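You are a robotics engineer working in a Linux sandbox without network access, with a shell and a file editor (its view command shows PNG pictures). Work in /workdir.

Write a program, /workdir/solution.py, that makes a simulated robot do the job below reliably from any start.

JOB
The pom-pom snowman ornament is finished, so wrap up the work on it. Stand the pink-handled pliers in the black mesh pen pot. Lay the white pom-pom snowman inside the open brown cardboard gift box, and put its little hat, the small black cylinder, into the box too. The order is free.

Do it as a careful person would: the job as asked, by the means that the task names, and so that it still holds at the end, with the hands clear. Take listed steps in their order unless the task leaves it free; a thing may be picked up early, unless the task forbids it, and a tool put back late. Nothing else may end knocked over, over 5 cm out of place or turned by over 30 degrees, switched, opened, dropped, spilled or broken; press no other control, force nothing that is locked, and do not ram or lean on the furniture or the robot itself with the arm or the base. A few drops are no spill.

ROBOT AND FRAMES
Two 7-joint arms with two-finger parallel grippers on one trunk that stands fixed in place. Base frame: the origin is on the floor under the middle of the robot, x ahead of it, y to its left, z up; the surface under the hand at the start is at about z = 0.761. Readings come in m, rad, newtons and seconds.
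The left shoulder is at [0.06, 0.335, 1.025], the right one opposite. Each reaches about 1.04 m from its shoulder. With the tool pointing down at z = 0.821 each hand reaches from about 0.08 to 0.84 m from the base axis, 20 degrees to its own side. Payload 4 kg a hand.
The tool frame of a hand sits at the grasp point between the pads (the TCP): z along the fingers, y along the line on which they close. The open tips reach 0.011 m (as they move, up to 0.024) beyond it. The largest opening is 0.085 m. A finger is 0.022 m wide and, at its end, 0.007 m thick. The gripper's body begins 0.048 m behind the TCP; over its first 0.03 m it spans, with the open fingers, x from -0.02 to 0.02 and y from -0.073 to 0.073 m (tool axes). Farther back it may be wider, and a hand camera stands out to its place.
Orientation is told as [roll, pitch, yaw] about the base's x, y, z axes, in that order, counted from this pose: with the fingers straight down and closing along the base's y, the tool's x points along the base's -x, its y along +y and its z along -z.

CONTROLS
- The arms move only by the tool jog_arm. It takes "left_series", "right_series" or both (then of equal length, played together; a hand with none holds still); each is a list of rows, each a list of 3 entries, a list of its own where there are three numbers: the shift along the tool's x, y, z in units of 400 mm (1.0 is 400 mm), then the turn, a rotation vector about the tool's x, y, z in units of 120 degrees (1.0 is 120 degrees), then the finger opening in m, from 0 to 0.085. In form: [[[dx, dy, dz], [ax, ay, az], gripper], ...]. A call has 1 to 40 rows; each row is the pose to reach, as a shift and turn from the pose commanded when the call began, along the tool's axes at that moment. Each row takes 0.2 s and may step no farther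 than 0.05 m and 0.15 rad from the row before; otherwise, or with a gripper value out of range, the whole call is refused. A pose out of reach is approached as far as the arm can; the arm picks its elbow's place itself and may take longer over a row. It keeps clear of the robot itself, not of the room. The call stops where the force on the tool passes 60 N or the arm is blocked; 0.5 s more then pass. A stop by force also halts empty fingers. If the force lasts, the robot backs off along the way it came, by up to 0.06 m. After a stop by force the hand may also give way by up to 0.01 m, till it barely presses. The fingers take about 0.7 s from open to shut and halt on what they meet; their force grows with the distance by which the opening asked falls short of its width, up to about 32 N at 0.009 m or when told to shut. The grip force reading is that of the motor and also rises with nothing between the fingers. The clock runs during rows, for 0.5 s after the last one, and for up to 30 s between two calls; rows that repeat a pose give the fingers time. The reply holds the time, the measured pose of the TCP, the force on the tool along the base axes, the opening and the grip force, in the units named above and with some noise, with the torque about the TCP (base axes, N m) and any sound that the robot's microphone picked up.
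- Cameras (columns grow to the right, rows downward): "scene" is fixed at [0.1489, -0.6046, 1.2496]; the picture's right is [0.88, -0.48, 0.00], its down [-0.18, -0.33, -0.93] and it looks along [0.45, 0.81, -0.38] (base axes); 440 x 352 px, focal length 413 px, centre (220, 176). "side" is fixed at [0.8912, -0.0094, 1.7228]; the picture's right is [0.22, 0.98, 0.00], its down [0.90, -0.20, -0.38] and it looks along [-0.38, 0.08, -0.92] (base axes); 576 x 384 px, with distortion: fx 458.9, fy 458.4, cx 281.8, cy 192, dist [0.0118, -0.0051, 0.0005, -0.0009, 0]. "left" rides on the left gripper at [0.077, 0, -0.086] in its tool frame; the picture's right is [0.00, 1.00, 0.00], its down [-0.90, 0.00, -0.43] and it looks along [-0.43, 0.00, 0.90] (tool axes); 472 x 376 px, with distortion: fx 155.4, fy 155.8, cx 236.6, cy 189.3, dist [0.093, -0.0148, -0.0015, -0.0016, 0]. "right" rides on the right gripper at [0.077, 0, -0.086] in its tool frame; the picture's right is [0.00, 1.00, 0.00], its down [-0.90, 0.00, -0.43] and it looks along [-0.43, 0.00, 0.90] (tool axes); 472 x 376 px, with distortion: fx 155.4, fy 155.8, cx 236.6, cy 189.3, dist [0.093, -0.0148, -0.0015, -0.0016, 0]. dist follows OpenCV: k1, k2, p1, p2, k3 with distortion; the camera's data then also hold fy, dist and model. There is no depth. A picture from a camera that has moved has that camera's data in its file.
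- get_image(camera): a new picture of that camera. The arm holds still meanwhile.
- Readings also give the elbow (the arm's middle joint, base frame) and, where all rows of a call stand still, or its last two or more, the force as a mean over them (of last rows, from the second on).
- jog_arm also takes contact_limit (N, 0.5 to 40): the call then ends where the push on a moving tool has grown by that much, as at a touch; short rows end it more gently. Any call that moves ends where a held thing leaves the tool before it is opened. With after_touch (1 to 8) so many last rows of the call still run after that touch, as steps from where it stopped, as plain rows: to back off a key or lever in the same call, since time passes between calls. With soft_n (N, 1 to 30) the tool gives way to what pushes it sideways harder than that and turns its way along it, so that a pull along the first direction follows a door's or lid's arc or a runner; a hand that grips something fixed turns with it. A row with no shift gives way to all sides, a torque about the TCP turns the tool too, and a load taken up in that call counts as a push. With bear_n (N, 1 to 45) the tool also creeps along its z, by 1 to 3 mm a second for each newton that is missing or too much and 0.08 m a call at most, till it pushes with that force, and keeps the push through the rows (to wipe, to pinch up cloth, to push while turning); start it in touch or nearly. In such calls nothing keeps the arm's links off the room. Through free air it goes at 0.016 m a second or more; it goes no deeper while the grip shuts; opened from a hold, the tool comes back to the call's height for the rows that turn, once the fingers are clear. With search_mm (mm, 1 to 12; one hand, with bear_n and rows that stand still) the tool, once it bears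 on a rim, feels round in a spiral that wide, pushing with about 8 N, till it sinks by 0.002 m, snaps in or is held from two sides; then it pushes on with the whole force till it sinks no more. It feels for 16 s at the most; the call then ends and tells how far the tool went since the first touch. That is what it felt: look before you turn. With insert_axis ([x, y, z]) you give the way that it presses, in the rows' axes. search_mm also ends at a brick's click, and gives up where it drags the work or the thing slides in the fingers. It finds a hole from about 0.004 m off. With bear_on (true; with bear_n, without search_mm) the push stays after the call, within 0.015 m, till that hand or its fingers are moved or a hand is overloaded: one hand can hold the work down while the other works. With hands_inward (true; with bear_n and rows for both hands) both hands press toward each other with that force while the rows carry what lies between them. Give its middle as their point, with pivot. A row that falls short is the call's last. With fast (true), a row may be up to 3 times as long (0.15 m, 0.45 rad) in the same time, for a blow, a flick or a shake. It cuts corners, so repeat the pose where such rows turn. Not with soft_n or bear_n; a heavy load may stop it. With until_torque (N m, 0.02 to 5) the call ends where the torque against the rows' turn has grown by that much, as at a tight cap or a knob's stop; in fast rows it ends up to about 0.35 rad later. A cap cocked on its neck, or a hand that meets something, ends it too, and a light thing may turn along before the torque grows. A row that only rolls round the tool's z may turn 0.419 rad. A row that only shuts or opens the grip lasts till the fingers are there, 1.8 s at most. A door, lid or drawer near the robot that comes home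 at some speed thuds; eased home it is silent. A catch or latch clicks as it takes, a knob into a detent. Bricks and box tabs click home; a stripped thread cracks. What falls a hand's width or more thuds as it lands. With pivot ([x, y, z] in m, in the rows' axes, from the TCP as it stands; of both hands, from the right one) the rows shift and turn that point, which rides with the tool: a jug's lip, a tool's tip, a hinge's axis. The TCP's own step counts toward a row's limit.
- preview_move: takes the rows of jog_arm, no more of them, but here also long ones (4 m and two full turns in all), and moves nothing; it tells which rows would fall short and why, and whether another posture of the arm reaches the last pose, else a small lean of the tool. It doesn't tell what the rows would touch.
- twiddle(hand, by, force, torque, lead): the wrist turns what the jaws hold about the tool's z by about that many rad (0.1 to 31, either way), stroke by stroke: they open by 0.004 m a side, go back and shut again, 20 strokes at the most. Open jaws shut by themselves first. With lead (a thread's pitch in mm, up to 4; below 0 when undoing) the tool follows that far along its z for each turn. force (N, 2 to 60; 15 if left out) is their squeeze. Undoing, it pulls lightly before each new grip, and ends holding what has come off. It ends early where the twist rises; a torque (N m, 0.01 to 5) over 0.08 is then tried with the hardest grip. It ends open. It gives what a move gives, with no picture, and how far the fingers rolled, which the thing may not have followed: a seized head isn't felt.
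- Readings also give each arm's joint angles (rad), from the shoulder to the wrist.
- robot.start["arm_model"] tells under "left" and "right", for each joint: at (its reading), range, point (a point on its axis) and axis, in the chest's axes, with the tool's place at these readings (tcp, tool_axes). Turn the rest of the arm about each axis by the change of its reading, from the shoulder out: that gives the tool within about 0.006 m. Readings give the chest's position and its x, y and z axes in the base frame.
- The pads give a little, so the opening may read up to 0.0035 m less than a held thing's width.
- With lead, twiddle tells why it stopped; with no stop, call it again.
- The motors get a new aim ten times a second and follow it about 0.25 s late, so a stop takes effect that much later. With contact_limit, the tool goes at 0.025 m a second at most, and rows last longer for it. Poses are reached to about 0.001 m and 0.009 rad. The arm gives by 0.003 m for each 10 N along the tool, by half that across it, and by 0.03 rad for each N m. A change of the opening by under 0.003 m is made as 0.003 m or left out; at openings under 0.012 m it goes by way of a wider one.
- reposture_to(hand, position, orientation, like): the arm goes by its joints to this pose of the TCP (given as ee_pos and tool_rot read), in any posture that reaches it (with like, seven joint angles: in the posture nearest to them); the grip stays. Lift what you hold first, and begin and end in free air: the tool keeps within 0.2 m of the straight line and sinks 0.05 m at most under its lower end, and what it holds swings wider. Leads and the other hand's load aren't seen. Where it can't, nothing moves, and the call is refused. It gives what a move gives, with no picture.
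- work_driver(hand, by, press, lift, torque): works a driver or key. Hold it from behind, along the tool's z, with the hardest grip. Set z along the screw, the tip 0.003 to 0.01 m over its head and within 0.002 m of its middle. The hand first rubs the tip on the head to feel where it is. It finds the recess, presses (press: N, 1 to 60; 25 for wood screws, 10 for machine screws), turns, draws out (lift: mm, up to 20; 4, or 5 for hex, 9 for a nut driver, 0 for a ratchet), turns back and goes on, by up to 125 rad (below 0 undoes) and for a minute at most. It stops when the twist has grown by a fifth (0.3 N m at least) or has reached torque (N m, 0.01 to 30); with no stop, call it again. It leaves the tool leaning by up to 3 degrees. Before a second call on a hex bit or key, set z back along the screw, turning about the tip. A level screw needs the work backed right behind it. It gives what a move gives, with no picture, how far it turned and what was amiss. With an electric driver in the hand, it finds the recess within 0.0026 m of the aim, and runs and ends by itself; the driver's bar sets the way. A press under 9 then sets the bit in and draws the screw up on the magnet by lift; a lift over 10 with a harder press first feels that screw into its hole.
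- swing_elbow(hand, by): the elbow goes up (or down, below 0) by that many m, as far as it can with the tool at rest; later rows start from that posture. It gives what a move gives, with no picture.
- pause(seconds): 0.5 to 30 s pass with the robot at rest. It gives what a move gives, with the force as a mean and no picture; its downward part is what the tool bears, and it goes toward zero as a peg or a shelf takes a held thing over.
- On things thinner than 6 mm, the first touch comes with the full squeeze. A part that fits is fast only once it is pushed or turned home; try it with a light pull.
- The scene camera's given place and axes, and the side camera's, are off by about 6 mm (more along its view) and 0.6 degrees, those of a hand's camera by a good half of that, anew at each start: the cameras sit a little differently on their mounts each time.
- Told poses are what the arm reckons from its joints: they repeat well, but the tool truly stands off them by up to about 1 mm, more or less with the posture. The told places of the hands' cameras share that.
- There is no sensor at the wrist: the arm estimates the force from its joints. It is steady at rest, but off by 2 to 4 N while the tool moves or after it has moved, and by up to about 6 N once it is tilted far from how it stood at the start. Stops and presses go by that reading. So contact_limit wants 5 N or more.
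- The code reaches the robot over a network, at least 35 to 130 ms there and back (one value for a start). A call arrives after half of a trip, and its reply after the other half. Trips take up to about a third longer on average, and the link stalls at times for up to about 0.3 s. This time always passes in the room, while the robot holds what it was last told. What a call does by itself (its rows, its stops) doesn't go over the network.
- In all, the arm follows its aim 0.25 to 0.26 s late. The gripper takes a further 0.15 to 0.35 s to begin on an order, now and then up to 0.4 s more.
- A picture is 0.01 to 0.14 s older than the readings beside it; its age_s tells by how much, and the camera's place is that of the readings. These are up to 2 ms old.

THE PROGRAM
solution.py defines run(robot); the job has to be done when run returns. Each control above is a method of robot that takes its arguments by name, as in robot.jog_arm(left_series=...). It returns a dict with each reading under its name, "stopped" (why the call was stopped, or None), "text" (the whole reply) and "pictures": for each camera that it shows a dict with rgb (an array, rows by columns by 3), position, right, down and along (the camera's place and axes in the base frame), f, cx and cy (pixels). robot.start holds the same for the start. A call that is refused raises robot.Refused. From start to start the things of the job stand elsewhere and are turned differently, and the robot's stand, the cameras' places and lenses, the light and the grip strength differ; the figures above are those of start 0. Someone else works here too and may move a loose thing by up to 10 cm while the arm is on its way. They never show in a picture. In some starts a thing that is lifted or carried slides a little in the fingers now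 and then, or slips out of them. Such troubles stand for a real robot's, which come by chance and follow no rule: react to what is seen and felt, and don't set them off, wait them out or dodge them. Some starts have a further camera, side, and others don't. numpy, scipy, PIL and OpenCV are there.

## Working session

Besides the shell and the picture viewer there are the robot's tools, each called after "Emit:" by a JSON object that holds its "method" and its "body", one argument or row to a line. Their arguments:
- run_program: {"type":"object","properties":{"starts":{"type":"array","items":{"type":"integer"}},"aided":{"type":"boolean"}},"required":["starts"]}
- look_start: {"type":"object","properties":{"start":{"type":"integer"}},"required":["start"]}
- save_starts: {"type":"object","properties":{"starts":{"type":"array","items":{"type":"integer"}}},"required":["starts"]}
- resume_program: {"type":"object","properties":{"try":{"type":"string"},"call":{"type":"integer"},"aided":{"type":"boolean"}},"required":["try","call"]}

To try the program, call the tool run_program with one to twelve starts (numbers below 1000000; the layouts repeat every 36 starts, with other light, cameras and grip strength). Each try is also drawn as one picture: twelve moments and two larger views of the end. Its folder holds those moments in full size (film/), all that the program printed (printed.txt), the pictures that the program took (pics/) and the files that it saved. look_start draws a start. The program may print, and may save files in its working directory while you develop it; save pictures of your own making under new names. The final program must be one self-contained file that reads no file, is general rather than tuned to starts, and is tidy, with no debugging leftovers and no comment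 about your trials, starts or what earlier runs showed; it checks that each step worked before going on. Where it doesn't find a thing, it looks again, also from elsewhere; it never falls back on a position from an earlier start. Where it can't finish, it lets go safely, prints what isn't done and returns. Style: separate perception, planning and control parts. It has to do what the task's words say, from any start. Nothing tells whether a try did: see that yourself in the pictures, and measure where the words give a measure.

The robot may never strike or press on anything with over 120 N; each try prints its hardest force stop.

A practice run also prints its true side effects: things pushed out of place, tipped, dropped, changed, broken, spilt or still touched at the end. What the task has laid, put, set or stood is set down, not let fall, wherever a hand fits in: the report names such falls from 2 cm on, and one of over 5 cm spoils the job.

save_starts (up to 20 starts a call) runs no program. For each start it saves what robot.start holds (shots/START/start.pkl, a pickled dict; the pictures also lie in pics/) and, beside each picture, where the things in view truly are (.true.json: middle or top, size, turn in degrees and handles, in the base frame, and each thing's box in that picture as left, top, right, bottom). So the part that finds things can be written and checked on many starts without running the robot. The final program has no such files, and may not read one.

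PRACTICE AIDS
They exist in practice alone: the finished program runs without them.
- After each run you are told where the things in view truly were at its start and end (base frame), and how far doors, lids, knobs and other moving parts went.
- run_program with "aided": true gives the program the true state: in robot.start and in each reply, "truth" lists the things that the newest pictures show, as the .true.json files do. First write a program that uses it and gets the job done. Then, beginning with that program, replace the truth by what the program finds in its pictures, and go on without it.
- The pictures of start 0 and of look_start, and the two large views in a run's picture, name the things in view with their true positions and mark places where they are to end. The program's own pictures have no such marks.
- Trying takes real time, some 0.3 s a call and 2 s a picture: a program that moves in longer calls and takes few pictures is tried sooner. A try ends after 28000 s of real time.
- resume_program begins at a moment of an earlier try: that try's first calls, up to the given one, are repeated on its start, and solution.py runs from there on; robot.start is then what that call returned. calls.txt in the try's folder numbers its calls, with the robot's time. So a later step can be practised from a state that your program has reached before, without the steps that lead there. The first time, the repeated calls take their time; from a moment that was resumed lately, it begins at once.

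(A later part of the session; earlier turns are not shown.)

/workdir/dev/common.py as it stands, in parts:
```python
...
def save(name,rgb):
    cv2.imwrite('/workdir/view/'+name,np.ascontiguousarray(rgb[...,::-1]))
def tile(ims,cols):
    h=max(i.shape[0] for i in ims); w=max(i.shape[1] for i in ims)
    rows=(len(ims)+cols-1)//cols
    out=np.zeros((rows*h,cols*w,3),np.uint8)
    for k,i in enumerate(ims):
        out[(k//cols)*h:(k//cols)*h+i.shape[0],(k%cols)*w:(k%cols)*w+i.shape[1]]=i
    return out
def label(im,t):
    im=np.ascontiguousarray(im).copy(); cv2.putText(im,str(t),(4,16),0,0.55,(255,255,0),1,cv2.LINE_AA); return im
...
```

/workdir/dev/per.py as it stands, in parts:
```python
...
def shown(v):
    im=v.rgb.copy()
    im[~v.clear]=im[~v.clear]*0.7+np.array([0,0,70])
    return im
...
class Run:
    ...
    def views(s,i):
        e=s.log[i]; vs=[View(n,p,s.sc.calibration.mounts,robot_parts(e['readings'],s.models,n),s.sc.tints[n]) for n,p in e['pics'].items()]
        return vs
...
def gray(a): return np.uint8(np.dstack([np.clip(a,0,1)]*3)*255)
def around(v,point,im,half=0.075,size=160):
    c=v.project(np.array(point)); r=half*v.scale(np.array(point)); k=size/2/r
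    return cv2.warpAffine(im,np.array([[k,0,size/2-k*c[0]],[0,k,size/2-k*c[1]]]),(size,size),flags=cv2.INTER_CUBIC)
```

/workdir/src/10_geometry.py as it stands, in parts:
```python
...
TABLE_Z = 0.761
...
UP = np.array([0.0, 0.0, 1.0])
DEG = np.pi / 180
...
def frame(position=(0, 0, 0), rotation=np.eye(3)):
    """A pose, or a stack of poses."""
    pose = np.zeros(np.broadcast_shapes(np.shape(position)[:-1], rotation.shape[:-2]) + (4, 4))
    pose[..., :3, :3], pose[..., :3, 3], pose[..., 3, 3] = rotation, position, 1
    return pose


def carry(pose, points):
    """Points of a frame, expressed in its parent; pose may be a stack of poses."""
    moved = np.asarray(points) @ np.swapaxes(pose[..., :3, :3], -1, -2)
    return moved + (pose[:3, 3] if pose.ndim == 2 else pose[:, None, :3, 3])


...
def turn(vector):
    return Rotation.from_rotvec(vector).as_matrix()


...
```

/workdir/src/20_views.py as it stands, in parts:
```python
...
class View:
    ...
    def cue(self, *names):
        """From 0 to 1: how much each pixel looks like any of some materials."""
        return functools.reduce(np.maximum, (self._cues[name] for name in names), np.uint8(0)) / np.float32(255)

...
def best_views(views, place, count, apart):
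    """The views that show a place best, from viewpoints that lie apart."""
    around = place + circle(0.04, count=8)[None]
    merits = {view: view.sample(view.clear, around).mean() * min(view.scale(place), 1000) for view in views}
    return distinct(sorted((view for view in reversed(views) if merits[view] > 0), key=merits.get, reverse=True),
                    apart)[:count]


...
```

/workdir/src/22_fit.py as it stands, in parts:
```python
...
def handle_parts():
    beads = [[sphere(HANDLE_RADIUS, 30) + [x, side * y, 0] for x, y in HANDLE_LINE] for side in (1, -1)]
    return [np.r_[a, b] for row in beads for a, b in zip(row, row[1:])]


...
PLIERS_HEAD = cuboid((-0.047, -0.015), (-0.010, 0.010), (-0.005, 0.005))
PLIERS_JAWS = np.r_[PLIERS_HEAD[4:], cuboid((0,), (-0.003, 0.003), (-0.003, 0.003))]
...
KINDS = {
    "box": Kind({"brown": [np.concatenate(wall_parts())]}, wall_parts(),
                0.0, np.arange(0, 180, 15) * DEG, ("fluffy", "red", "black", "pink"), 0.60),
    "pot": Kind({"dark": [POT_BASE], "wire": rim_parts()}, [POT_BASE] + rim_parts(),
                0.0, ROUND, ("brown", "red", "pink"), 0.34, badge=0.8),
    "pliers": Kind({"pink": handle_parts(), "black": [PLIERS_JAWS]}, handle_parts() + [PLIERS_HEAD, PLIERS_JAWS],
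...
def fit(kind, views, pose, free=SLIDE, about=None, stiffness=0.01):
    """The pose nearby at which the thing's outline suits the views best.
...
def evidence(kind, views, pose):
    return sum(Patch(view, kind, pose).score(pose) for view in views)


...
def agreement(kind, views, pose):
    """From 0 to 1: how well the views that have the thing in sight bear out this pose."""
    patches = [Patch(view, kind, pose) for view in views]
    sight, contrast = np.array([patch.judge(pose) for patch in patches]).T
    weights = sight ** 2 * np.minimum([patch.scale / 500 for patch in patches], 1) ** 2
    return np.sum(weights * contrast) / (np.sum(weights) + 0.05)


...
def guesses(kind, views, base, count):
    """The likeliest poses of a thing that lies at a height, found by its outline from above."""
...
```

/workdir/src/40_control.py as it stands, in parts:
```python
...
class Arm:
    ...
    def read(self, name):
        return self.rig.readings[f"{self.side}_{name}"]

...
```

Emit:
{"method": "run_program", "body": {
  "starts": [5,18,33,34,1,2],
  "aided": true
}}

```text
start 5: the program ran to its end; ended at 137 s after 112 calls; force stops 0; side effects: none; picture: runs/011_start5/film.png
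truly, at the start (base frame, m): cutting pliers middle [0.643, 0.099, 0.766], turned -23.0 degrees; pen pot middle [0.951, 0.065, 0.81], turned 23.0 degrees; pom-pom snowman middle [0.606, -0.151, 0.784]; gift box top [0.728, -0.106, 0.765], turned -45.0 degrees; toy hat crown middle [0.632, -0.049, 0.773], turned 50.0 degrees; gift box middle [0.728, -0.106, 0.796], turned -45.0 degrees; glue gun middle [0.564, -0.222, 0.81], turned 3.0 degrees; glue gun trigger middle [0.55, -0.223, 0.791], turned to -0.0 degrees (shut 0.0, open 16.0); drip tile middle [0.643, -0.23, 0.763], turned -87.0 degrees; pliers handle middle [0.636, 0.079, 0.766], turned to -0.0 degrees (shut 0.0, open 38.0)
truly, at the end (base frame, m): cutting pliers middle [0.945, 0.054, 0.834], turned 7.0 degrees; pen pot middle [0.951, 0.065, 0.81], turned 23.0 degrees; pom-pom snowman middle [0.722, -0.106, 0.79]; gift box top [0.73, -0.105, 0.765], turned -46.0 degrees; toy hat crown middle [0.742, -0.078, 0.776], turned -34.0 degrees; gift box middle [0.73, -0.105, 0.796], turned -46.0 degrees; pliers handle middle [0.943, 0.075, 0.833], turned to -0.0 degrees (shut 0.0, open 38.0); pipe cleaner middle [0.761, 0.017, 0.763]; pipe cleaner middle [0.802, 0.125, 0.763]; grey second winding arch middle [0.849, 0.194, 0.769], turned to 0.0 degrees (shut 0.0, open 120.0); pom-pom maker middle [0.862, 0.199, 0.771], turned -60.0 degrees; ribbon spool middle [0.753, 0.167, 0.767], turned -69.0 degrees; yarn end middle [0.857, -0.152, 0.776]; grey first winding arch middle [0.874, 0.204, 0.769], turned to -0.0 degrees (shut 0.0, open 120.0); checked ribbon middle [0.745, 0.17, 0.766], its own corners [[0.757, 0.194, 0.763], [0.686, 0.156, 0.761], [0.686, 0.156, 0.77], [0.757, 0.194, 0.772]], 36% lying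 open; brown first winding arch middle [0.925, 0.207, 0.769], turned to 0.0 degrees (shut 0.0, open 120.0)
truly, parts that move: glue gun trigger turns from 0 (shut) to 16 (open) degrees: -0 at the start, -0 to -0 on the way, -0 at the end; pliers handle turns from 0 (shut) to 38 (open) degrees: -0 at the start, -0 to -0 on the way, -0 at the end; grey second winding arch turns from 0 (shut) to 120 (open) degrees: 0 at the start, 0 to 0 on the way, 0 at the end; grey first winding arch turns from 0 (shut) to 120 (open) degrees: -0 at the start, -0 to -0 on the way, -0 at the end; brown second winding arch turns from 0 (shut) to 120 (open) degrees: -0 at the start, -0 to -0 on the way, -0 at the end; wire stand turns from 0 (shut) to 100 (open) degrees: -0 at the start, -0 to -0 on the way, -0 at the end; heat switch slides from 0 (shut) to 5 (open) mm: -0 at the start, -0 to -0 on the way, -0 at the end; brown first winding arch turns from 0 (shut) to 120 (open) degrees: 0 at the start, 0 to 0 on the way, 0 at the end
Done: the hat into the box.
Done: the snowman into the box.
Done: the pliers into the pot.
t 136 looks 38 cpu 26

start 18: the program ran to its end; ended at 186 s after 147 calls; force stops 0; side effects: none; picture: runs/011_start18/film.png
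truly, at the start (base frame, m): cutting pliers middle [0.775, 0.248, 0.766], turned -140.0 degrees; pen pot middle [0.998, -0.049, 0.81], turned 96.0 degrees; pom-pom snowman middle [0.642, -0.186, 0.784]; gift box top [0.732, -0.147, 0.766], turned 154.0 degrees; toy hat crown middle [0.53, -0.079, 0.772], turned -112.0 degrees; gift box middle [0.732, -0.147, 0.797], turned 154.0 degrees; glue gun middle [0.6, -0.258, 0.81], turned 3.0 degrees
truly, at the end (base frame, m): cutting pliers middle [1.007, -0.057, 0.844], turned -104.0 degrees; pen pot middle [0.998, -0.049, 0.81], turned 96.0 degrees; pom-pom snowman middle [0.742, -0.148, 0.79]; gift box top [0.733, -0.146, 0.766], turned 154.0 degrees; toy hat crown middle [0.717, -0.115, 0.778], turned -17.0 degrees; gift box middle [0.733, -0.147, 0.797], turned 154.0 degrees; pliers handle middle [1.015, -0.037, 0.841], turned to 0.0 degrees (shut 0.0, open 38.0); pipe cleaner middle [0.797, -0.018, 0.763]; pipe cleaner middle [0.837, 0.089, 0.763]; yarn end middle [0.892, -0.187, 0.776]; grey second winding arch middle [0.884, 0.159, 0.769], turned to 0.0 degrees (shut 0.0, open 120.0); pom-pom maker middle [0.897, 0.164, 0.771], turned -60.0 degrees; ribbon spool middle [0.788, 0.132, 0.767], turned -69.0 degrees; grey first winding arch middle [0.909, 0.168, 0.769], turned to -0.0 degrees (shut 0.0, open 120.0); checked ribbon middle [0.78, 0.135, 0.766], its own corners [[0.793, 0.159, 0.763], [0.721, 0.12, 0.761], [0.722, 0.12, 0.77], [0.793, 0.159, 0.772]], 36% lying open; brown first winding arch middle [0.96, 0.171, 0.769], turned to 0.0 degrees (shut 0.0, open 120.0)
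truly, parts that move: pliers handle turns from 0 (shut) to 38 (open) degrees: 0 at the start, 0 to 0 on the way, 0 at the end; grey second winding arch turns from 0 (shut) to 120 (open) degrees: 0 at the start, 0 to 0 on the way, 0 at the end; glue gun trigger turns from 0 (shut) to 16 (open) degrees: -0 at the start, -0 to -0 on the way, -0 at the end; wire stand turns from 0 (shut) to 100 (open) degrees: -0 at the start, -0 to -0 on the way, -0 at the end; heat switch slides from 0 (shut) to 5 (open) mm: -0 at the start, -0 to -0 on the way, -0 at the end; grey first winding arch turns from 0 (shut) to 120 (open) degrees: -0 at the start, -0 to -0 on the way, -0 at the end; brown second winding arch turns from 0 (shut) to 120 (open) degrees: -0 at the start, -0 to -0 on the way, -0 at the end; clothes peg leg turns from 0 (shut) to 13 (open) degrees: -0 at the start, -0 to -0 on the way, -0 at the end
Setback with the hat: the right hand did not get through (stopped in row 5 (right hand): the held thing left the tool; the commanded pose is now the measured one).
Setback with the hat: the right hand did not get through (stopped in row 5 (right hand): the held thing left the tool; the commanded pose is now the measured one).
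Done: the hat into the box.
Done: the snowman into the box.
Done: the pliers into the pot.
t 186 looks 49 cpu 31

start 33: the program ran to its end; ended at 516 s after 288 calls; force stops 0; side effects: none; picture: runs/011_start33/film.png
truly, at the start (base frame, m): cutting pliers middle [0.852, -0.051, 0.769], turned 42.0 degrees; pen pot middle [0.993, -0.129, 0.81], turned -11.0 degrees; pom-pom snowman middle [0.606, -0.221, 0.784]; gift box top [0.728, -0.177, 0.765], turned -45.0 degrees; toy hat crown middle [0.509, -0.218, 0.772], turned 179.0 degrees; gift box middle [0.728, -0.177, 0.796], turned -45.0 degrees; glue gun middle [0.564, -0.293, 0.81], turned 3.0 degrees; glue gun trigger middle [0.55, -0.294, 0.791], turned to -0.0 degrees (shut 0.0, open 16.0); drip tile middle [0.643, -0.301, 0.763], turned -87.0 degrees
truly, at the end (base frame, m): cutting pliers middle [0.904, -0.117, 0.766], turned 142.0 degrees; pen pot middle [1.0, -0.134, 0.81], turned -10.0 degrees; pom-pom snowman middle [0.719, -0.17, 0.79]; toy hat crown middle [0.752, -0.161, 0.776], turned -138.0 degrees; gift box middle [0.728, -0.177, 0.796], turned -45.0 degrees
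truly, parts that move: glue gun trigger turns from 0 (shut) to 16 (open) degrees: -0 at the start, -0 to -0 on the way, -0 at the end; grey second winding arch turns from 0 (shut) to 120 (open) degrees: 0 at the start, 0 to 0 on the way, 0 at the end; grey first winding arch turns from 0 (shut) to 120 (open) degrees: -0 at the start, -0 to -0 on the way, -0 at the end; pliers handle turns from 0 (shut) to 38 (open) degrees: 0 at the start, 0 to 25.1 on the way, 25.1 at the end; heat switch slides from 0 (shut) to 5 (open) mm: -0 at the start, -0 to -0 on the way, -0 at the end; wire stand turns from 0 (shut) to 100 (open) degrees: -0 at the start, -0 to -0 on the way, -0 at the end; brown second winding arch turns from 0 (shut) to 120 (open) degrees: -0 at the start, -0 to -0 on the way, -0 at the end; brown first winding arch turns from 0 (shut) to 120 (open) degrees: 0 at the start, 0 to 0 on the way, 0 at the end
Setback with the pliers: the right hand did not get through (stopped in row 14 (right hand): the held thing left the tool; the commanded pose is now the measured one).
Setback with the pliers: the pliers was not found.
Setback with the pliers: the pliers was not found.
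Setback with the pliers: the pliers was not found.
Done: the hat into the box.
Done: the snowman into the box.
Not done: the pliers into the pot.
t 512 looks 81 cpu 225

start 34: the program ran to its end; ended at 131 s after 113 calls; force stops 0; side effects: none; picture: runs/011_start34/film.png
truly, at the start (base frame, m): cutting pliers middle [0.776, 0.227, 0.766], turned -176.0 degrees; pen pot middle [0.776, 0.143, 0.81], turned 2.0 degrees; pom-pom snowman middle [0.685, -0.178, 0.784]; gift box top [0.727, -0.08, 0.765], turned 175.0 degrees; toy hat crown middle [0.517, -0.162, 0.772], turned 61.0 degrees; gift box middle [0.727, -0.08, 0.796], turned 175.0 degrees; checked ribbon middle [0.557, 0.147, 0.766], its own corners [[0.548, 0.173, 0.763], [0.525, 0.095, 0.761], [0.526, 0.095, 0.77], [0.548, 0.173, 0.772]], 36% lying open; ribbon spool middle [0.564, 0.15, 0.767], turned -24.0 degrees; pipe cleaner middle [0.629, 0.155, 0.763]; grey second winding arch middle [0.613, 0.237, 0.769], turned to 0.0 degrees (shut 0.0, open 120.0); pom-pom maker middle [0.619, 0.25, 0.771], turned -15.0 degrees; grey first winding arch middle [0.624, 0.262, 0.769], turned to -0.0 degrees (shut 0.0, open 120.0); brown second winding arch middle [0.626, 0.293, 0.769], turned to -0.0 degrees (shut 0.0, open 120.0); pipe cleaner middle [0.676, 0.05, 0.763]; pom-pom maker middle [0.642, 0.297, 0.771], turned -70.0 degrees; brown first winding arch middle [0.658, 0.3, 0.769], turned to 0.0 degrees (shut 0.0, open 120.0)
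truly, at the end (base frame, m): cutting pliers middle [0.777, 0.125, 0.842], turned 68.0 degrees; pen pot middle [0.776, 0.143, 0.81], turned 2.0 degrees; pom-pom snowman middle [0.731, -0.078, 0.789]; gift box top [0.727, -0.08, 0.765], turned 175.0 degrees; toy hat crown middle [0.749, -0.055, 0.776], turned -53.0 degrees; gift box middle [0.727, -0.08, 0.796], turned 175.0 degrees; pliers handle middle [0.785, 0.146, 0.843], turned to 0.4 degrees (shut 0.0, open 38.0); pipe cleaner middle [0.629, 0.155, 0.763]; grey second winding arch middle [0.613, 0.237, 0.769], turned to 0.0 degrees (shut 0.0, open 120.0); pom-pom maker middle [0.619, 0.25, 0.771], turned -15.0 degrees; grey first winding arch middle [0.624, 0.262, 0.769], turned to -0.0 degrees (shut 0.0, open 120.0); ribbon spool middle [0.564, 0.15, 0.767], turned -24.0 degrees; checked ribbon middle [0.557, 0.147, 0.766], its own corners [[0.548, 0.173, 0.763], [0.525, 0.095, 0.761], [0.526, 0.095, 0.77], [0.548, 0.173, 0.772]], 36% lying open; pom-pom maker middle [0.642, 0.297, 0.771], turned -70.0 degrees; brown first winding arch middle [0.658, 0.3, 0.769], turned to 0.0 degrees (shut 0.0, open 120.0); brown second winding arch middle [0.626, 0.293, 0.769], turned to -0.0 degrees (shut 0.0, open 120.0)
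truly, parts that move: grey second winding arch turns from 0 (shut) to 120 (open) degrees: 0 at the start, 0 to 0 on the way, 0 at the end; grey first winding arch turns from 0 (shut) to 120 (open) degrees: -0 at the start, -0 to -0 on the way, -0 at the end; brown second winding arch turns from 0 (shut) to 120 (open) degrees: -0 at the start, -0 to -0 on the way, -0 at the end; brown first winding arch turns from 0 (shut) to 120 (open) degrees: 0 at the start, 0 to 0 on the way, 0 at the end; glue gun trigger turns from 0 (shut) to 16 (open) degrees: -0 at the start, -0 to -0 on the way, -0 at the end; wire stand turns from 0 (shut) to 100 (open) degrees: -0 at the start, -0 to -0 on the way, -0 at the end; heat switch slides from 0 (shut) to 5 (open) mm: -0 at the start, -0 to -0 on the way, -0 at the end; pliers handle turns from 0 (shut) to 38 (open) degrees: -0 at the start, -0 to 0.4 on the way, 0.4 at the end
Done: the hat into the box.
Done: the snowman into the box.
Done: the pliers into the pot.
t 131 looks 38 cpu 22

start 1: the program ran to its end; ended at 150 s after 113 calls; force stops 0; side effects: none; picture: runs/011_start1/film.png
truly, at the start (base frame, m): cutting pliers middle [0.709, 0.069, 0.772], turned 104.0 degrees; pen pot middle [0.827, 0.229, 0.81], turned -123.0 degrees; pom-pom snowman middle [0.685, -0.178, 0.784]; gift box top [0.747, -0.073, 0.765], turned 179.0 degrees; toy hat crown middle [0.587, -0.232, 0.772], turned 117.0 degrees; gift box middle [0.747, -0.073, 0.796], turned 179.0 degrees; checked ribbon middle [0.557, 0.147, 0.766], its own corners [[0.548, 0.173, 0.763], [0.525, 0.095, 0.761], [0.526, 0.095, 0.77], [0.548, 0.173, 0.772]], 36% lying open; ribbon spool middle [0.564, 0.15, 0.767], turned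 -24.0 degrees; grey second winding arch middle [0.613, 0.237, 0.769], turned to 0.0 degrees (shut 0.0, open 120.0); pom-pom maker middle [0.619, 0.25, 0.771], turned -15.0 degrees; grey first winding arch middle [0.624, 0.262, 0.769], turned to -0.0 degrees (shut 0.0, open 120.0); pipe cleaner middle [0.629, 0.155, 0.764]; brown second winding arch middle [0.626, 0.293, 0.769], turned to -0.0 degrees (shut 0.0, open 120.0); pom-pom maker middle [0.642, 0.297, 0.771], turned -70.0 degrees; brown first winding arch middle [0.658, 0.3, 0.769], turned to 0.0 degrees (shut 0.0, open 120.0); clothes peg leg middle [0.531, 0.442, 0.766], turned to -0.0 degrees (shut 0.0, open 13.0)
truly, at the end (base frame, m): cutting pliers middle [0.834, 0.222, 0.844], turned -147.0 degrees; pen pot middle [0.827, 0.229, 0.81], turned -123.0 degrees; pom-pom snowman middle [0.735, -0.076, 0.789]; gift box top [0.747, -0.073, 0.765], turned 179.0 degrees; toy hat crown middle [0.765, -0.046, 0.776], turned -44.0 degrees; gift box middle [0.747, -0.073, 0.796], turned 179.0 degrees; pliers handle middle [0.84, 0.244, 0.84], turned to 1.6 degrees (shut 0.0, open 38.0); brown first winding arch middle [0.658, 0.3, 0.769], turned to 0.0 degrees (shut 0.0, open 120.0); pom-pom maker middle [0.642, 0.297, 0.771], turned -70.0 degrees; grey first winding arch middle [0.624, 0.262, 0.769], turned to -0.0 degrees (shut 0.0, open 120.0); pom-pom maker middle [0.619, 0.25, 0.771], turned -15.0 degrees; brown second winding arch middle [0.626, 0.293, 0.769], turned to -0.0 degrees (shut 0.0, open 120.0); grey second winding arch middle [0.613, 0.237, 0.769], turned to 0.0 degrees (shut 0.0, open 120.0); pipe cleaner middle [0.629, 0.155, 0.763]; ribbon spool middle [0.564, 0.15, 0.767], turned -24.0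 degrees; checked ribbon middle [0.557, 0.147, 0.766], its own corners [[0.548, 0.173, 0.763], [0.525, 0.095, 0.761], [0.526, 0.095, 0.77], [0.548, 0.173, 0.772]], 36% lying open
truly, parts that move: grey second winding arch turns from 0 (shut) to 120 (open) degrees: 0 at the start, 0 to 0 on the way, 0 at the end; grey first winding arch turns from 0 (shut) to 120 (open) degrees: -0 at the start, -0 to -0 on the way, -0 at the end; brown second winding arch turns from 0 (shut) to 120 (open) degrees: -0 at the start, -0 to -0 on the way, -0 at the end; brown first winding arch turns from 0 (shut) to 120 (open) degrees: 0 at the start, 0 to 0 on the way, 0 at the end; clothes peg leg turns from 0 (shut) to 13 (open) degrees: -0 at the start, -0 to -0 on the way, -0 at the end; pliers handle turns from 0 (shut) to 38 (open) degrees: 0.2 at the start, -0 to 1.6 on the way, 1.6 at the end; wire stand turns from 0 (shut) to 100 (open) degrees: -0 at the start, -0 to -0 on the way, -0 at the end; heat switch slides from 0 (shut) to 5 (open) mm: -0 at the start, -0 to -0 on the way, -0 at the end
Done: the hat into the box.
Done: the snowman into the box.
Done: the pliers into the pot.
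t 150 looks 38 cpu 24

start 2: the program ran to its end; ended at 275 s after 258 calls; force stops 0; side effects: none; picture: runs/011_start2/film.png
truly, at the start (base frame, m): cutting pliers middle [0.552, 0.017, 0.766], turned 78.0 degrees; pen pot middle [0.951, 0.045, 0.81], turned 66.0 degrees; pom-pom snowman middle [0.606, -0.151, 0.784]; gift box top [0.728, -0.106, 0.765], turned -45.0 degrees; toy hat crown middle [0.467, -0.093, 0.772], turned -74.0 degrees; gift box middle [0.728, -0.106, 0.796], turned -45.0 degrees; pliers handle middle [0.573, 0.014, 0.766], turned to -0.0 degrees (shut 0.0, open 38.0); glue gun middle [0.564, -0.222, 0.81], turned 3.0 degrees; glue gun trigger middle [0.55, -0.223, 0.791], turned to -0.0 degrees (shut 0.0, open 16.0); checked ribbon middle [0.745, 0.17, 0.766], its own corners [[0.757, 0.194, 0.763], [0.686, 0.156, 0.761], [0.686, 0.156, 0.77], [0.757, 0.194, 0.772]], 36% lying open; ribbon spool middle [0.753, 0.167, 0.767], turned -69.0 degrees
truly, at the end (base frame, m): cutting pliers middle [0.967, 0.031, 0.843], turned 173.0 degrees; pen pot middle [0.951, 0.045, 0.81], turned 66.0 degrees; pom-pom snowman middle [0.606, -0.153, 0.784]; gift box top [0.728, -0.106, 0.765], turned -45.0 degrees; toy hat crown middle [0.733, -0.081, 0.776], turned -30.0 degrees; gift box middle [0.728, -0.106, 0.796], turned -45.0 degrees; pliers handle middle [0.971, 0.052, 0.841], turned to -0.0 degrees (shut 0.0, open 38.0); pipe cleaner middle [0.802, 0.125, 0.763]; grey second winding arch middle [0.849, 0.194, 0.769], turned to 0.0 degrees (shut 0.0, open 120.0); pom-pom maker middle [0.862, 0.199, 0.771], turned -60.0 degrees; pipe cleaner middle [0.761, 0.017, 0.763]; grey first winding arch middle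 [0.874, 0.204, 0.769], turned to -0.0 degrees (shut 0.0, open 120.0); ribbon spool middle [0.753, 0.167, 0.767], turned -69.0 degrees; checked ribbon middle [0.745, 0.17, 0.766], its own corners [[0.757, 0.194, 0.763], [0.686, 0.156, 0.761], [0.686, 0.156, 0.77], [0.757, 0.194, 0.772]], 36% lying open; brown first winding arch middle [0.925, 0.207, 0.769], turned to 0.0 degrees (shut 0.0, open 120.0); pom-pom maker middle [0.911, 0.216, 0.771], turned -115.0 degrees
truly, parts that move: pliers handle turns from 0 (shut) to 38 (open) degrees: -0 at the start, -0 to -0 on the way, -0 at the end; glue gun trigger turns from 0 (shut) to 16 (open) degrees: -0 at the start, -0 to -0 on the way, -0 at the end; grey second winding arch turns from 0 (shut) to 120 (open) degrees: 0 at the start, 0 to 0 on the way, 0 at the end; grey first winding arch turns from 0 (shut) to 120 (open) degrees: -0 at the start, -0 to -0 on the way, -0 at the end; brown second winding arch turns from 0 (shut) to 120 (open) degrees: -0 at the start, -0 to -0 on the way, -0 at the end; heat switch slides from 0 (shut) to 5 (open) mm: -0 at the start, -0 to -0 on the way, -0 at the end; wire stand turns from 0 (shut) to 100 (open) degrees: -0 at the start, -0 to -0 on the way, -0 at the end; brown first winding arch turns from 0 (shut) to 120 (open) degrees: 0 at the start, 0 to 0 on the way, 0 at the end
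Setback with the snowman: the snowman is no longer in the hand as it was.
Setback with the snowman: the snowman is no longer in the hand as it was.
Setback with the snowman: the snowman is no longer in the hand as it was.
Setback with the snowman: the snowman is no longer in the hand as it was.
Setback with the snowman: the snowman is no longer in the hand as it was.
Setback with the snowman: the snowman is no longer in the hand as it was.
Setback with the snowman: the snowman is no longer in the hand as it was.
Setback with the snowman: the snowman is no longer in the hand as it was.
Setback with the snowman: the snowman is no longer in the hand as it was.
Done: the hat into the box.
Not done: the snowman into the box.
Done: the pliers into the pot.
t 274 looks 87 cpu 43
```

```bash
cd /workdir && python dev/brief.py 011 p | cut -c1-230
```

```text
== 011_start1 hat 0.32-0.86 s5 sno 0.27-0.53 s11 pli 0.71-0.76 s1 | hat right,0.048,[0.4,3.9,5.0],,16 ; snowman right,0.066,[1.2,4.3,5.0],,10 ; pliers left,0.07,[2.4,0.7,4.0],,12
    look 25 ['right'] load snowman seen True merit 0.27 slid 11 d[-8,0,1] [0,-10,0]
    search pliers 3 views ([829,247,841],'tilt',99,'agree 0.45','stowed') true [834,222,844]
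== 011_start2 hat 0.67-0.88 s3 sno 0.02-0.64 s8 pli 0.72-0.79 s2 | hat right,0.048,[0.4,3.9,5.0],,16 ; snowman right,0.066,[1.3,6.6,15.0],,19 ; pliers left,0.07,[0.2,0.0,7.0],,0
    look 22 ['right'] load snowman seen True merit 0.44 slid 7 d[0,0,0] [0,0,0]
    look 24 ['right'] load snowman seen True merit 0.55 slid 7 d[0,0,0] [0,0,0]
    look 25 ['right'] load snowman seen False merit 0.02 slid 2 d[0,0,0] [0,0,0]
    look 28 ['right'] load snowman seen True merit 0.47 slid 7 d[0,0,0] [0,0,0]
    look 31 ['right'] load snowman seen False merit 0.02 slid 0 d[0,0,0] [0,0,0]
    look 36 ['right'] load snowman seen True merit 0.54 slid 7 d[0,0,0] [0,0,0]
    look 37 ['right'] load snowman seen False merit 0.03 slid 2 d[0,0,0] [0,0,0]
    look 40 ['right'] load snowman seen True merit 0.45 slid 7 d[0,0,0] [0,0,0]
    look 42 ['right'] load snowman seen True merit 0.53 slid 7 d[0,0,0] [0,0,0]
    look 43 ['right'] load snowman seen False merit 0.03 slid 2 d[0,0,0] [0,0,0]
    look 48 ['right'] load snowman seen True merit 0.54 slid 8 d[0,0,0] [0,0,0]
    look 49 ['right'] load snowman seen False merit 0.03 slid 1 d[0,0,0] [0,0,0]
    look 54 ['right'] load snowman seen True merit 0.56 slid 7 d[0,0,0] [0,0,0]
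    look 55 ['right'] load snowman seen False merit 0.02 slid 2 d[0,0,0] [0,0,0]
    ... 21
== 011_start5 hat 0.49-0.87 s4 sno 0.41-0.57 s11 pli 0.51-0.64 s5 | hat right,0.048,[0.1,4.1,3.0],,8 ; snowman right,0.066,[0.9,7.5,7.0],,0 ; pliers right,0.07,[1.2,0.5,1.0],,7
    look 20 ['right'] load snowman seen True merit 0.54 slid 7 d[0,0,0] [0,0,0]
    look 22 ['right'] load snowman seen True merit 0.53 slid 7 d[0,0,0] [0,0,0]
    look 25 ['right'] load snowman seen True merit 0.41 slid 11 d[-10,0,-3] [0,4,0]
== 011_start18 hat 0.57-0.89 s6 sno 0.22-0.49 s18 pli 0.64-0.74 s8 | hat right,0.048,[0.4,3.9,4.0],,16 ; hat right,0.048,[0.4,3.9,4.0],,16 ; hat right,0.048,[0.1,3.4,2.0],,8 ; snowman right,0.066,[2.5,0.8,7.0],,13 ; pliers left,0.
    54 pick/rise r 7  [537,-79,863] [0,-16,-180] F [1,1,0] w 0.0125 0.0 stopped in row 5 (right hand): the held thing left the tool; the commanded pose is now the measured one 
    72 place r 17  [618,-87,916] [1,-10,152] F [0,2,1] w 0.0125 0.1 stopped in row 5 (right hand): the held thing left the tool; the commanded pose is now the measured one heard: thud
    search hat 3 views ([637,-94,750],'tilt',0,'agree 0.92','') true [640,-94,772]
    look 32 ['right','scene','side'] load snowman seen True merit 0.49 slid 9 d[-1,0,8] [0,-3,0]
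    look 36 ['right'] load snowman seen True merit 0.22 slid 18 d[-17,0,-6] [0,-8,0]
    look 43 ['left','scene','side'] load pliers seen True merit 0.73 slid 8 d[-3,0,23] [0,9,0]
== 011_start33 hat 0.67-0.90 s2 sno 0.43-0.61 s12 pli 0.72-0.72 s1 | hat right,0.048,[0.4,3.9,4.0],,16 ; snowman right,0.066,[0.8,2.2,6.0],,8 ; pliers right,0.07,[8.1,2.0,2.0],,26
    look 25 ['right'] load snowman seen True merit 0.43 slid 12 d[-8,0,3] [0,-10,0]
    117 place r 22  [857,-104,966] [28,-14,-55] F [0,-1,-1] w 0.0369 0.0 stopped in row 14 (right hand): the held thing left the tool; the commanded pose is now the measured one 
    look 32 search pliers 3 views NOT FOUND true [904,-117,766]
    look 33 UNCONFIRMED pot sight 1.00 agree 0.43 shift 8
    look 33 search pliers 6 views NOT FOUND true [904,-117,766]
    look 34 search pliers 9 views NOT FOUND true [904,-117,766]
    look 35 search pliers 12 views NOT FOUND true [904,-117,766]
    look 36 search pliers 15 views NOT FOUND true [904,-117,766]
    look 37 search pliers 18 views NOT FOUND true [904,-117,766]
    look 38 search pliers 21 views NOT FOUND true [904,-117,766]
    look 39 search pliers 24 views NOT FOUND true [904,-117,766]
    look 40 search pliers 27 views NOT FOUND true [904,-117,766]
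    look 41 search pliers 30 views NOT FOUND true [904,-117,766]
    look 42 search pliers 33 views NOT FOUND true [904,-117,766]
    ... 51
== 011_start34 hat 0.32-0.83 s4 sno 0.43-0.53 s8 pli 0.56-0.63 s8 | hat right,0.048,[0.1,4.2,2.0],,8 ; snowman right,0.066,[1.9,2.7,1.0],,13 ; pliers left,0.07,[8.9,0.0,29.0],,14
    look 20 ['right'] load snowman seen True merit 0.53 slid 7 d[0,0,0] [0,0,0]
    look 25 ['right'] load snowman seen True merit 0.43 slid 8 d[0,0,0] [0,0,0]
    look 31 ['left'] load pliers seen True merit 0.57 slid 8 d[0,0,0] [0,0,0]
```

View /workdir/runs/011_start33/film.png

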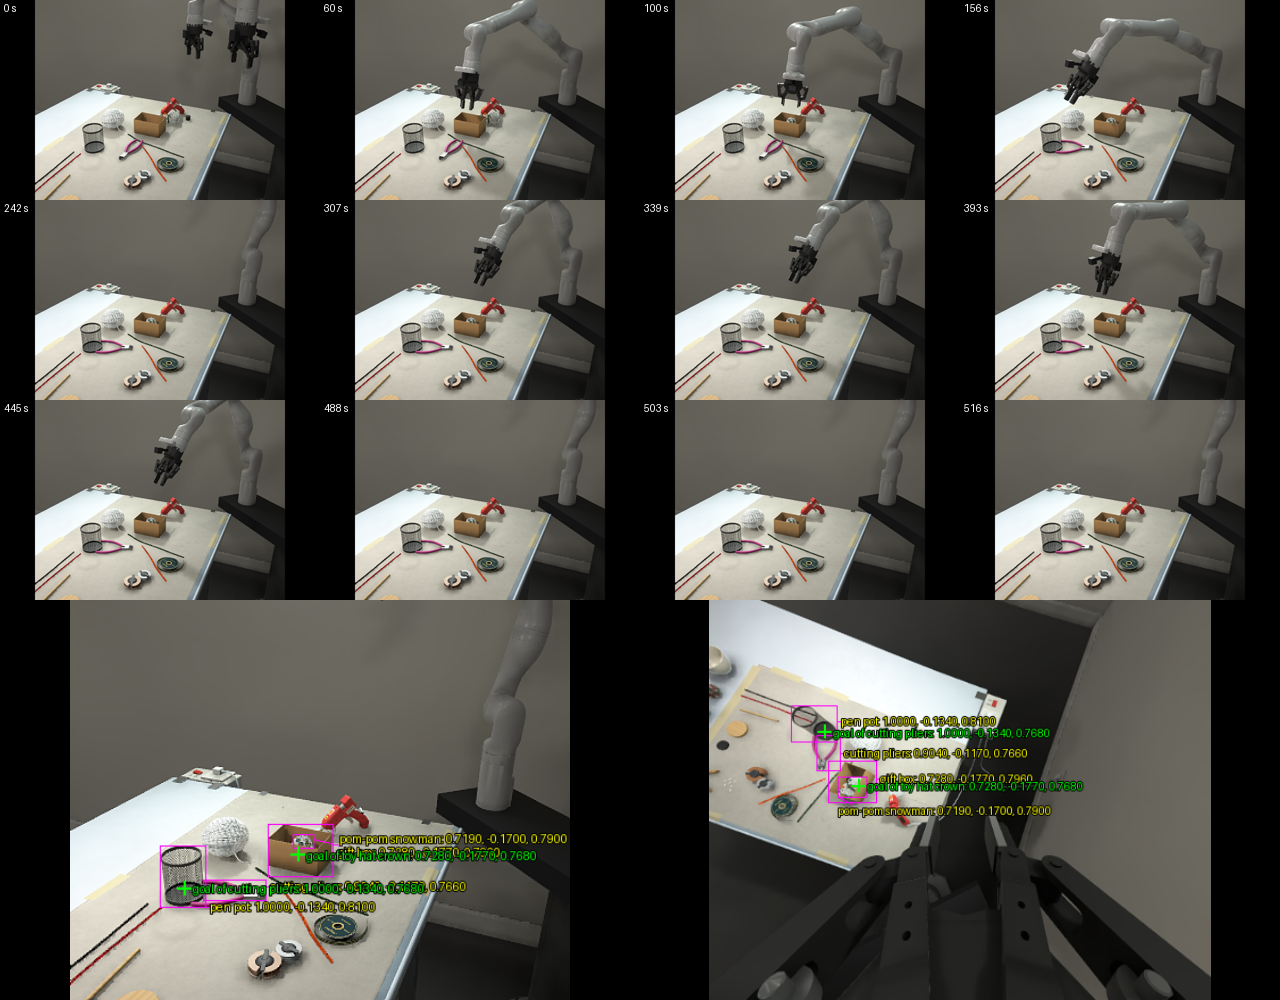

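```bash
cd /workdir && cat > dev/t6.py <<'E'
exec(open('/workdir/dev/per.py').read())
R=Run('011_start33'); vs=sum((R.views(i) for i in range(32,44)),[]); c=np.array([0.904,-0.117,0.766])
best=best_views(vs,c,6,0.05); ims=[label(around(v,c,shown(v),0.11,300),v.name) for v in best]
R=Run('011_start2')
for i in (24,25):
    v=R.views(i)[0]; ims.append(cv2.resize(np.hstack([shown(v)[100:,136:336],gray(v.cue('fluffy'))[100:,136:336]]),(300,300)))
save('a.png',tile(ims,4))
E
python dev/t6.py; grep -n -A14 "plan pliers" runs/011_start33/calls.log | cut -c1-200 | head -24
```

```text
77:      plan pliers ('right', 0.07, [7.9, 2.0, 2.0], 'tilt', 26) 0.5s
78-103 pick r 6  [826, -82, 944] [-6, 26, -140] q [0.1, 1.2, -0.4, 0.3, 0.0, 1.3, 0.5] F [0, 0, -1] w 0.0707 0.0  
79-   look 27 ['right'] 
80:      plan pliers ('right', 0.07, [8.1, 2.0, 2.0], 'tilt', 26) 0.5s
81-105 pick r 2  [836, -79, 904] [-5, 26, -140] q [0.2, 1.2, -0.4, 0.3, 0.0, 1.2, 0.5] F [-1, -1, 0] w 0.0707 0.0  
82-   look 28 ['right'] 
83-106 pick r 3  [837, -80, 848] [-6, 26, -140] q [0.1, 1.2, -0.4, 0.5, 0.0, 1.1, 0.5] F [0, 0, 0] w 0.0707 0.0  
84-   look 29 ['right'] 
85-107 pick r 1  [836, -80, 842] [-5, 25, -140] q [0.1, 1.2, -0.4, 0.5, 0.0, 1.1, 0.5] F [0, -1, 0] w 0.0707 0.0  
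86-110 pick r 3 G [836, -79, 788] [-5, 25, -140] q [0.1, 1.3, -0.4, 0.5, 0.0, 1.0, 0.5] F [0, -1, 0] w 0.0707 0.1  
87-   look 30 ['right'] 
88-111 pick r 1  [836, -80, 789] [-5, 26, -140] q [0.1, 1.3, -0.4, 0.6, 0.0, 1.0, 0.5] F [0, -1, 0] w 0.054 36.8  
89-113 pick/rise r 7  [835, -79, 911] [-5, 26, -140] q [0.2, 1.2, -0.3, 0.3, 0.0, 1.2, 0.5] F [0, -1, -3] w 0.054 37.1  
90-   look 31 ['right'] load pliers seen True merit 0.72 slid 1 d[0, 0, 0] [0, 0, 0]
91-117 place r 22  [857, -104, 966] [28, -14, -55] q [0.2, 1.0, -0.4, 0.6, 0.5, 1.0, 1.8] F [0, -1, -1] w 0.0369 0.0 stopped in row 14 (right hand): the held thing left the tool; the commanded pose is
92-   look 32 ['right', 'scene', 'side'] 
93-      search pliers 3 views NOT FOUND true [904, -117, 766]
94-124 locate r 17  [780, -126, 1000] [0, 20, -164] q [0.2, 0.9, -0.1, 0.7, 0.1, 1.2, -0.0] F [1, -1, -1] w 0.0369 0.1  
```

View /workdir/view/a.png

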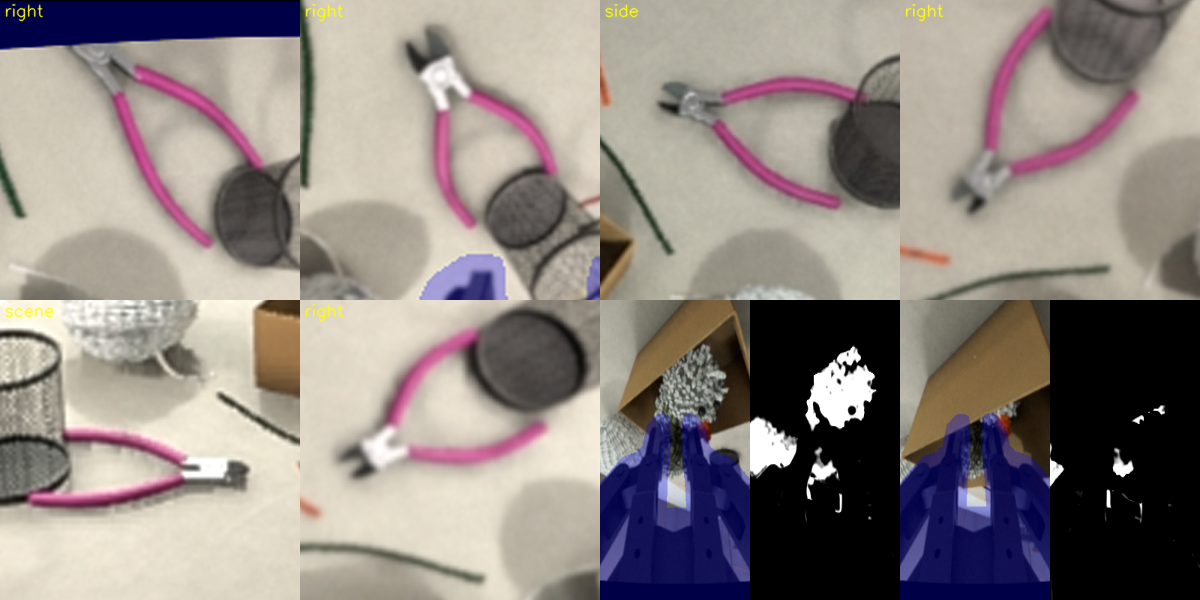

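```bash
cd /workdir && grep -n "KINDS" src/*.py | grep -v "^src/22" && cat > dev/t6.py <<'E'
exec(open('/workdir/dev/per.py').read())
R=Run('011_start33'); vs=sum((R.views(i) for i in range(32,44)),[]); c=np.array([0.904,-0.117,0.766])
best=best_views(vs,c,8,0.05)
def kind(spread,px):
    piv=np.array([px,0,0]); hp=handle_parts(); n=len(hp)//2
    H=[carry(frame(piv,turn(-s*spread/2*UP))@frame(-piv),p) for s,ps in((1,hp[:n]),(-1,hp[n:])) for p in ps]
    return replace(KINDS['pliers'],layers={'pink':H,'black':[PLIERS_JAWS]},solid=H+[PLIERS_HEAD,PLIERS_JAWS])
p0=guesses(kind(25*DEG,-0.025),vs,TABLE_Z,1)[0]
for px in(-0.015,-0.02,-0.025,-0.03,-0.035):
    k=kind(25.1*DEG,px); p=fit(k,best,p0); print(px,round(evidence(k,best,p)),round(agreement(k,best,p),2),p[:3,3]*1e3)
for s in (10,15,20,25,30,35):
    k=kind(s*DEG,-0.025); g=guesses(k,vs,TABLE_Z,1)[0]; p=fit(k,best,g); print(s,round(agreement(k,best,g),2),round(evidence(k,best,p)),round(agreement(k,best,p),2),p[:3,3]*1e3)
E
python dev/t6.py
```

```text
src/23_scene.py:39:        self.since = dict.fromkeys(KINDS, 0)    # first view taken after each thing last moved
src/23_scene.py:54:        load, kind = self.load, KINDS[self.load.name]
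src/23_scene.py:70:            self.last_places[name] = carry(self.poses.pop(name), KINDS[name].middle)
src/23_scene.py:83:        return best_views(self.views[self.since[name]:], carry(pose, KINDS[name].middle), 8, 0.04)
src/23_scene.py:94:        middle = carry(pose, KINDS[name].middle)
src/23_scene.py:102:                and evidence(other, views, rival) > evidence(KINDS[name], views, pose))
src/23_scene.py:106:        kind, views = KINDS[name], self._best_views(name, pose)
src/23_scene.py:135:        kind, last_place = KINDS[name], self.last_places.get(name)
src/23_scene.py:181:        patches = [Patch(view, KINDS[name], pose) for view in views]
src/23_scene.py:186:        kind, before = KINDS[name], self.poses[name]
src/23_scene.py:212:            kind = KINDS[name]
src/30_planning.py:149:        self.name, self.box, kind = name, scene.poses["box"], KINDS[name]
src/30_planning.py:151:        self.neighbour = next((carry(np.linalg.inv(self.box) @ scene.poses[other], KINDS[other].points)
src/30_planning.py:185:        outline = np.r_[carry(np.linalg.inv(grasp.in_hand), hand), KINDS[self.name].points[::2]]
src/30_planning.py:233:        kind, container = KINDS[name], scene.poses[CONTAINERS[name]][:3, 3]
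src/30_planning.py:262:    terrain = Terrain(scene, carry(pose, KINDS[name].middle), without=(name,))
src/50_job.py:30:            points = np.r_[points, carry(load.in_hand, KINDS[load.name].points)]
src/50_job.py:91:        for name in KINDS:
src/50_job.py:119:        for other in set(KINDS) - set(scene.poses):
src/50_job.py:192:        rim = carry(scene.poses[container], KINDS[container].points)[:, 2].max()
-0.015 1383 0.63 [847.3 -67.  766. ]
-0.02 1497 0.64 [846.  -66.6 766. ]
-0.025 1495 0.64 [845.1 -65.8 766. ]
-0.03 1372 0.62 [843.9 -65.6 766. ]
-0.035 1150 0.59 [842.5 -65.  766. ]
10 0.3 -1117 0.3 [1043.3  -98.6  766. ]
15 0.31 -642 0.33 [837.3 -72.3 766. ]
20 0.46 650 0.49 [841.9 -65.  766. ]
25 0.58 1489 0.64 [845.  -65.9 766. ]
30 0.51 1044 0.56 [848.2 -66.7 766. ]
35 0.38 -75 0.37 [851.3 -68.6 766. ]
```

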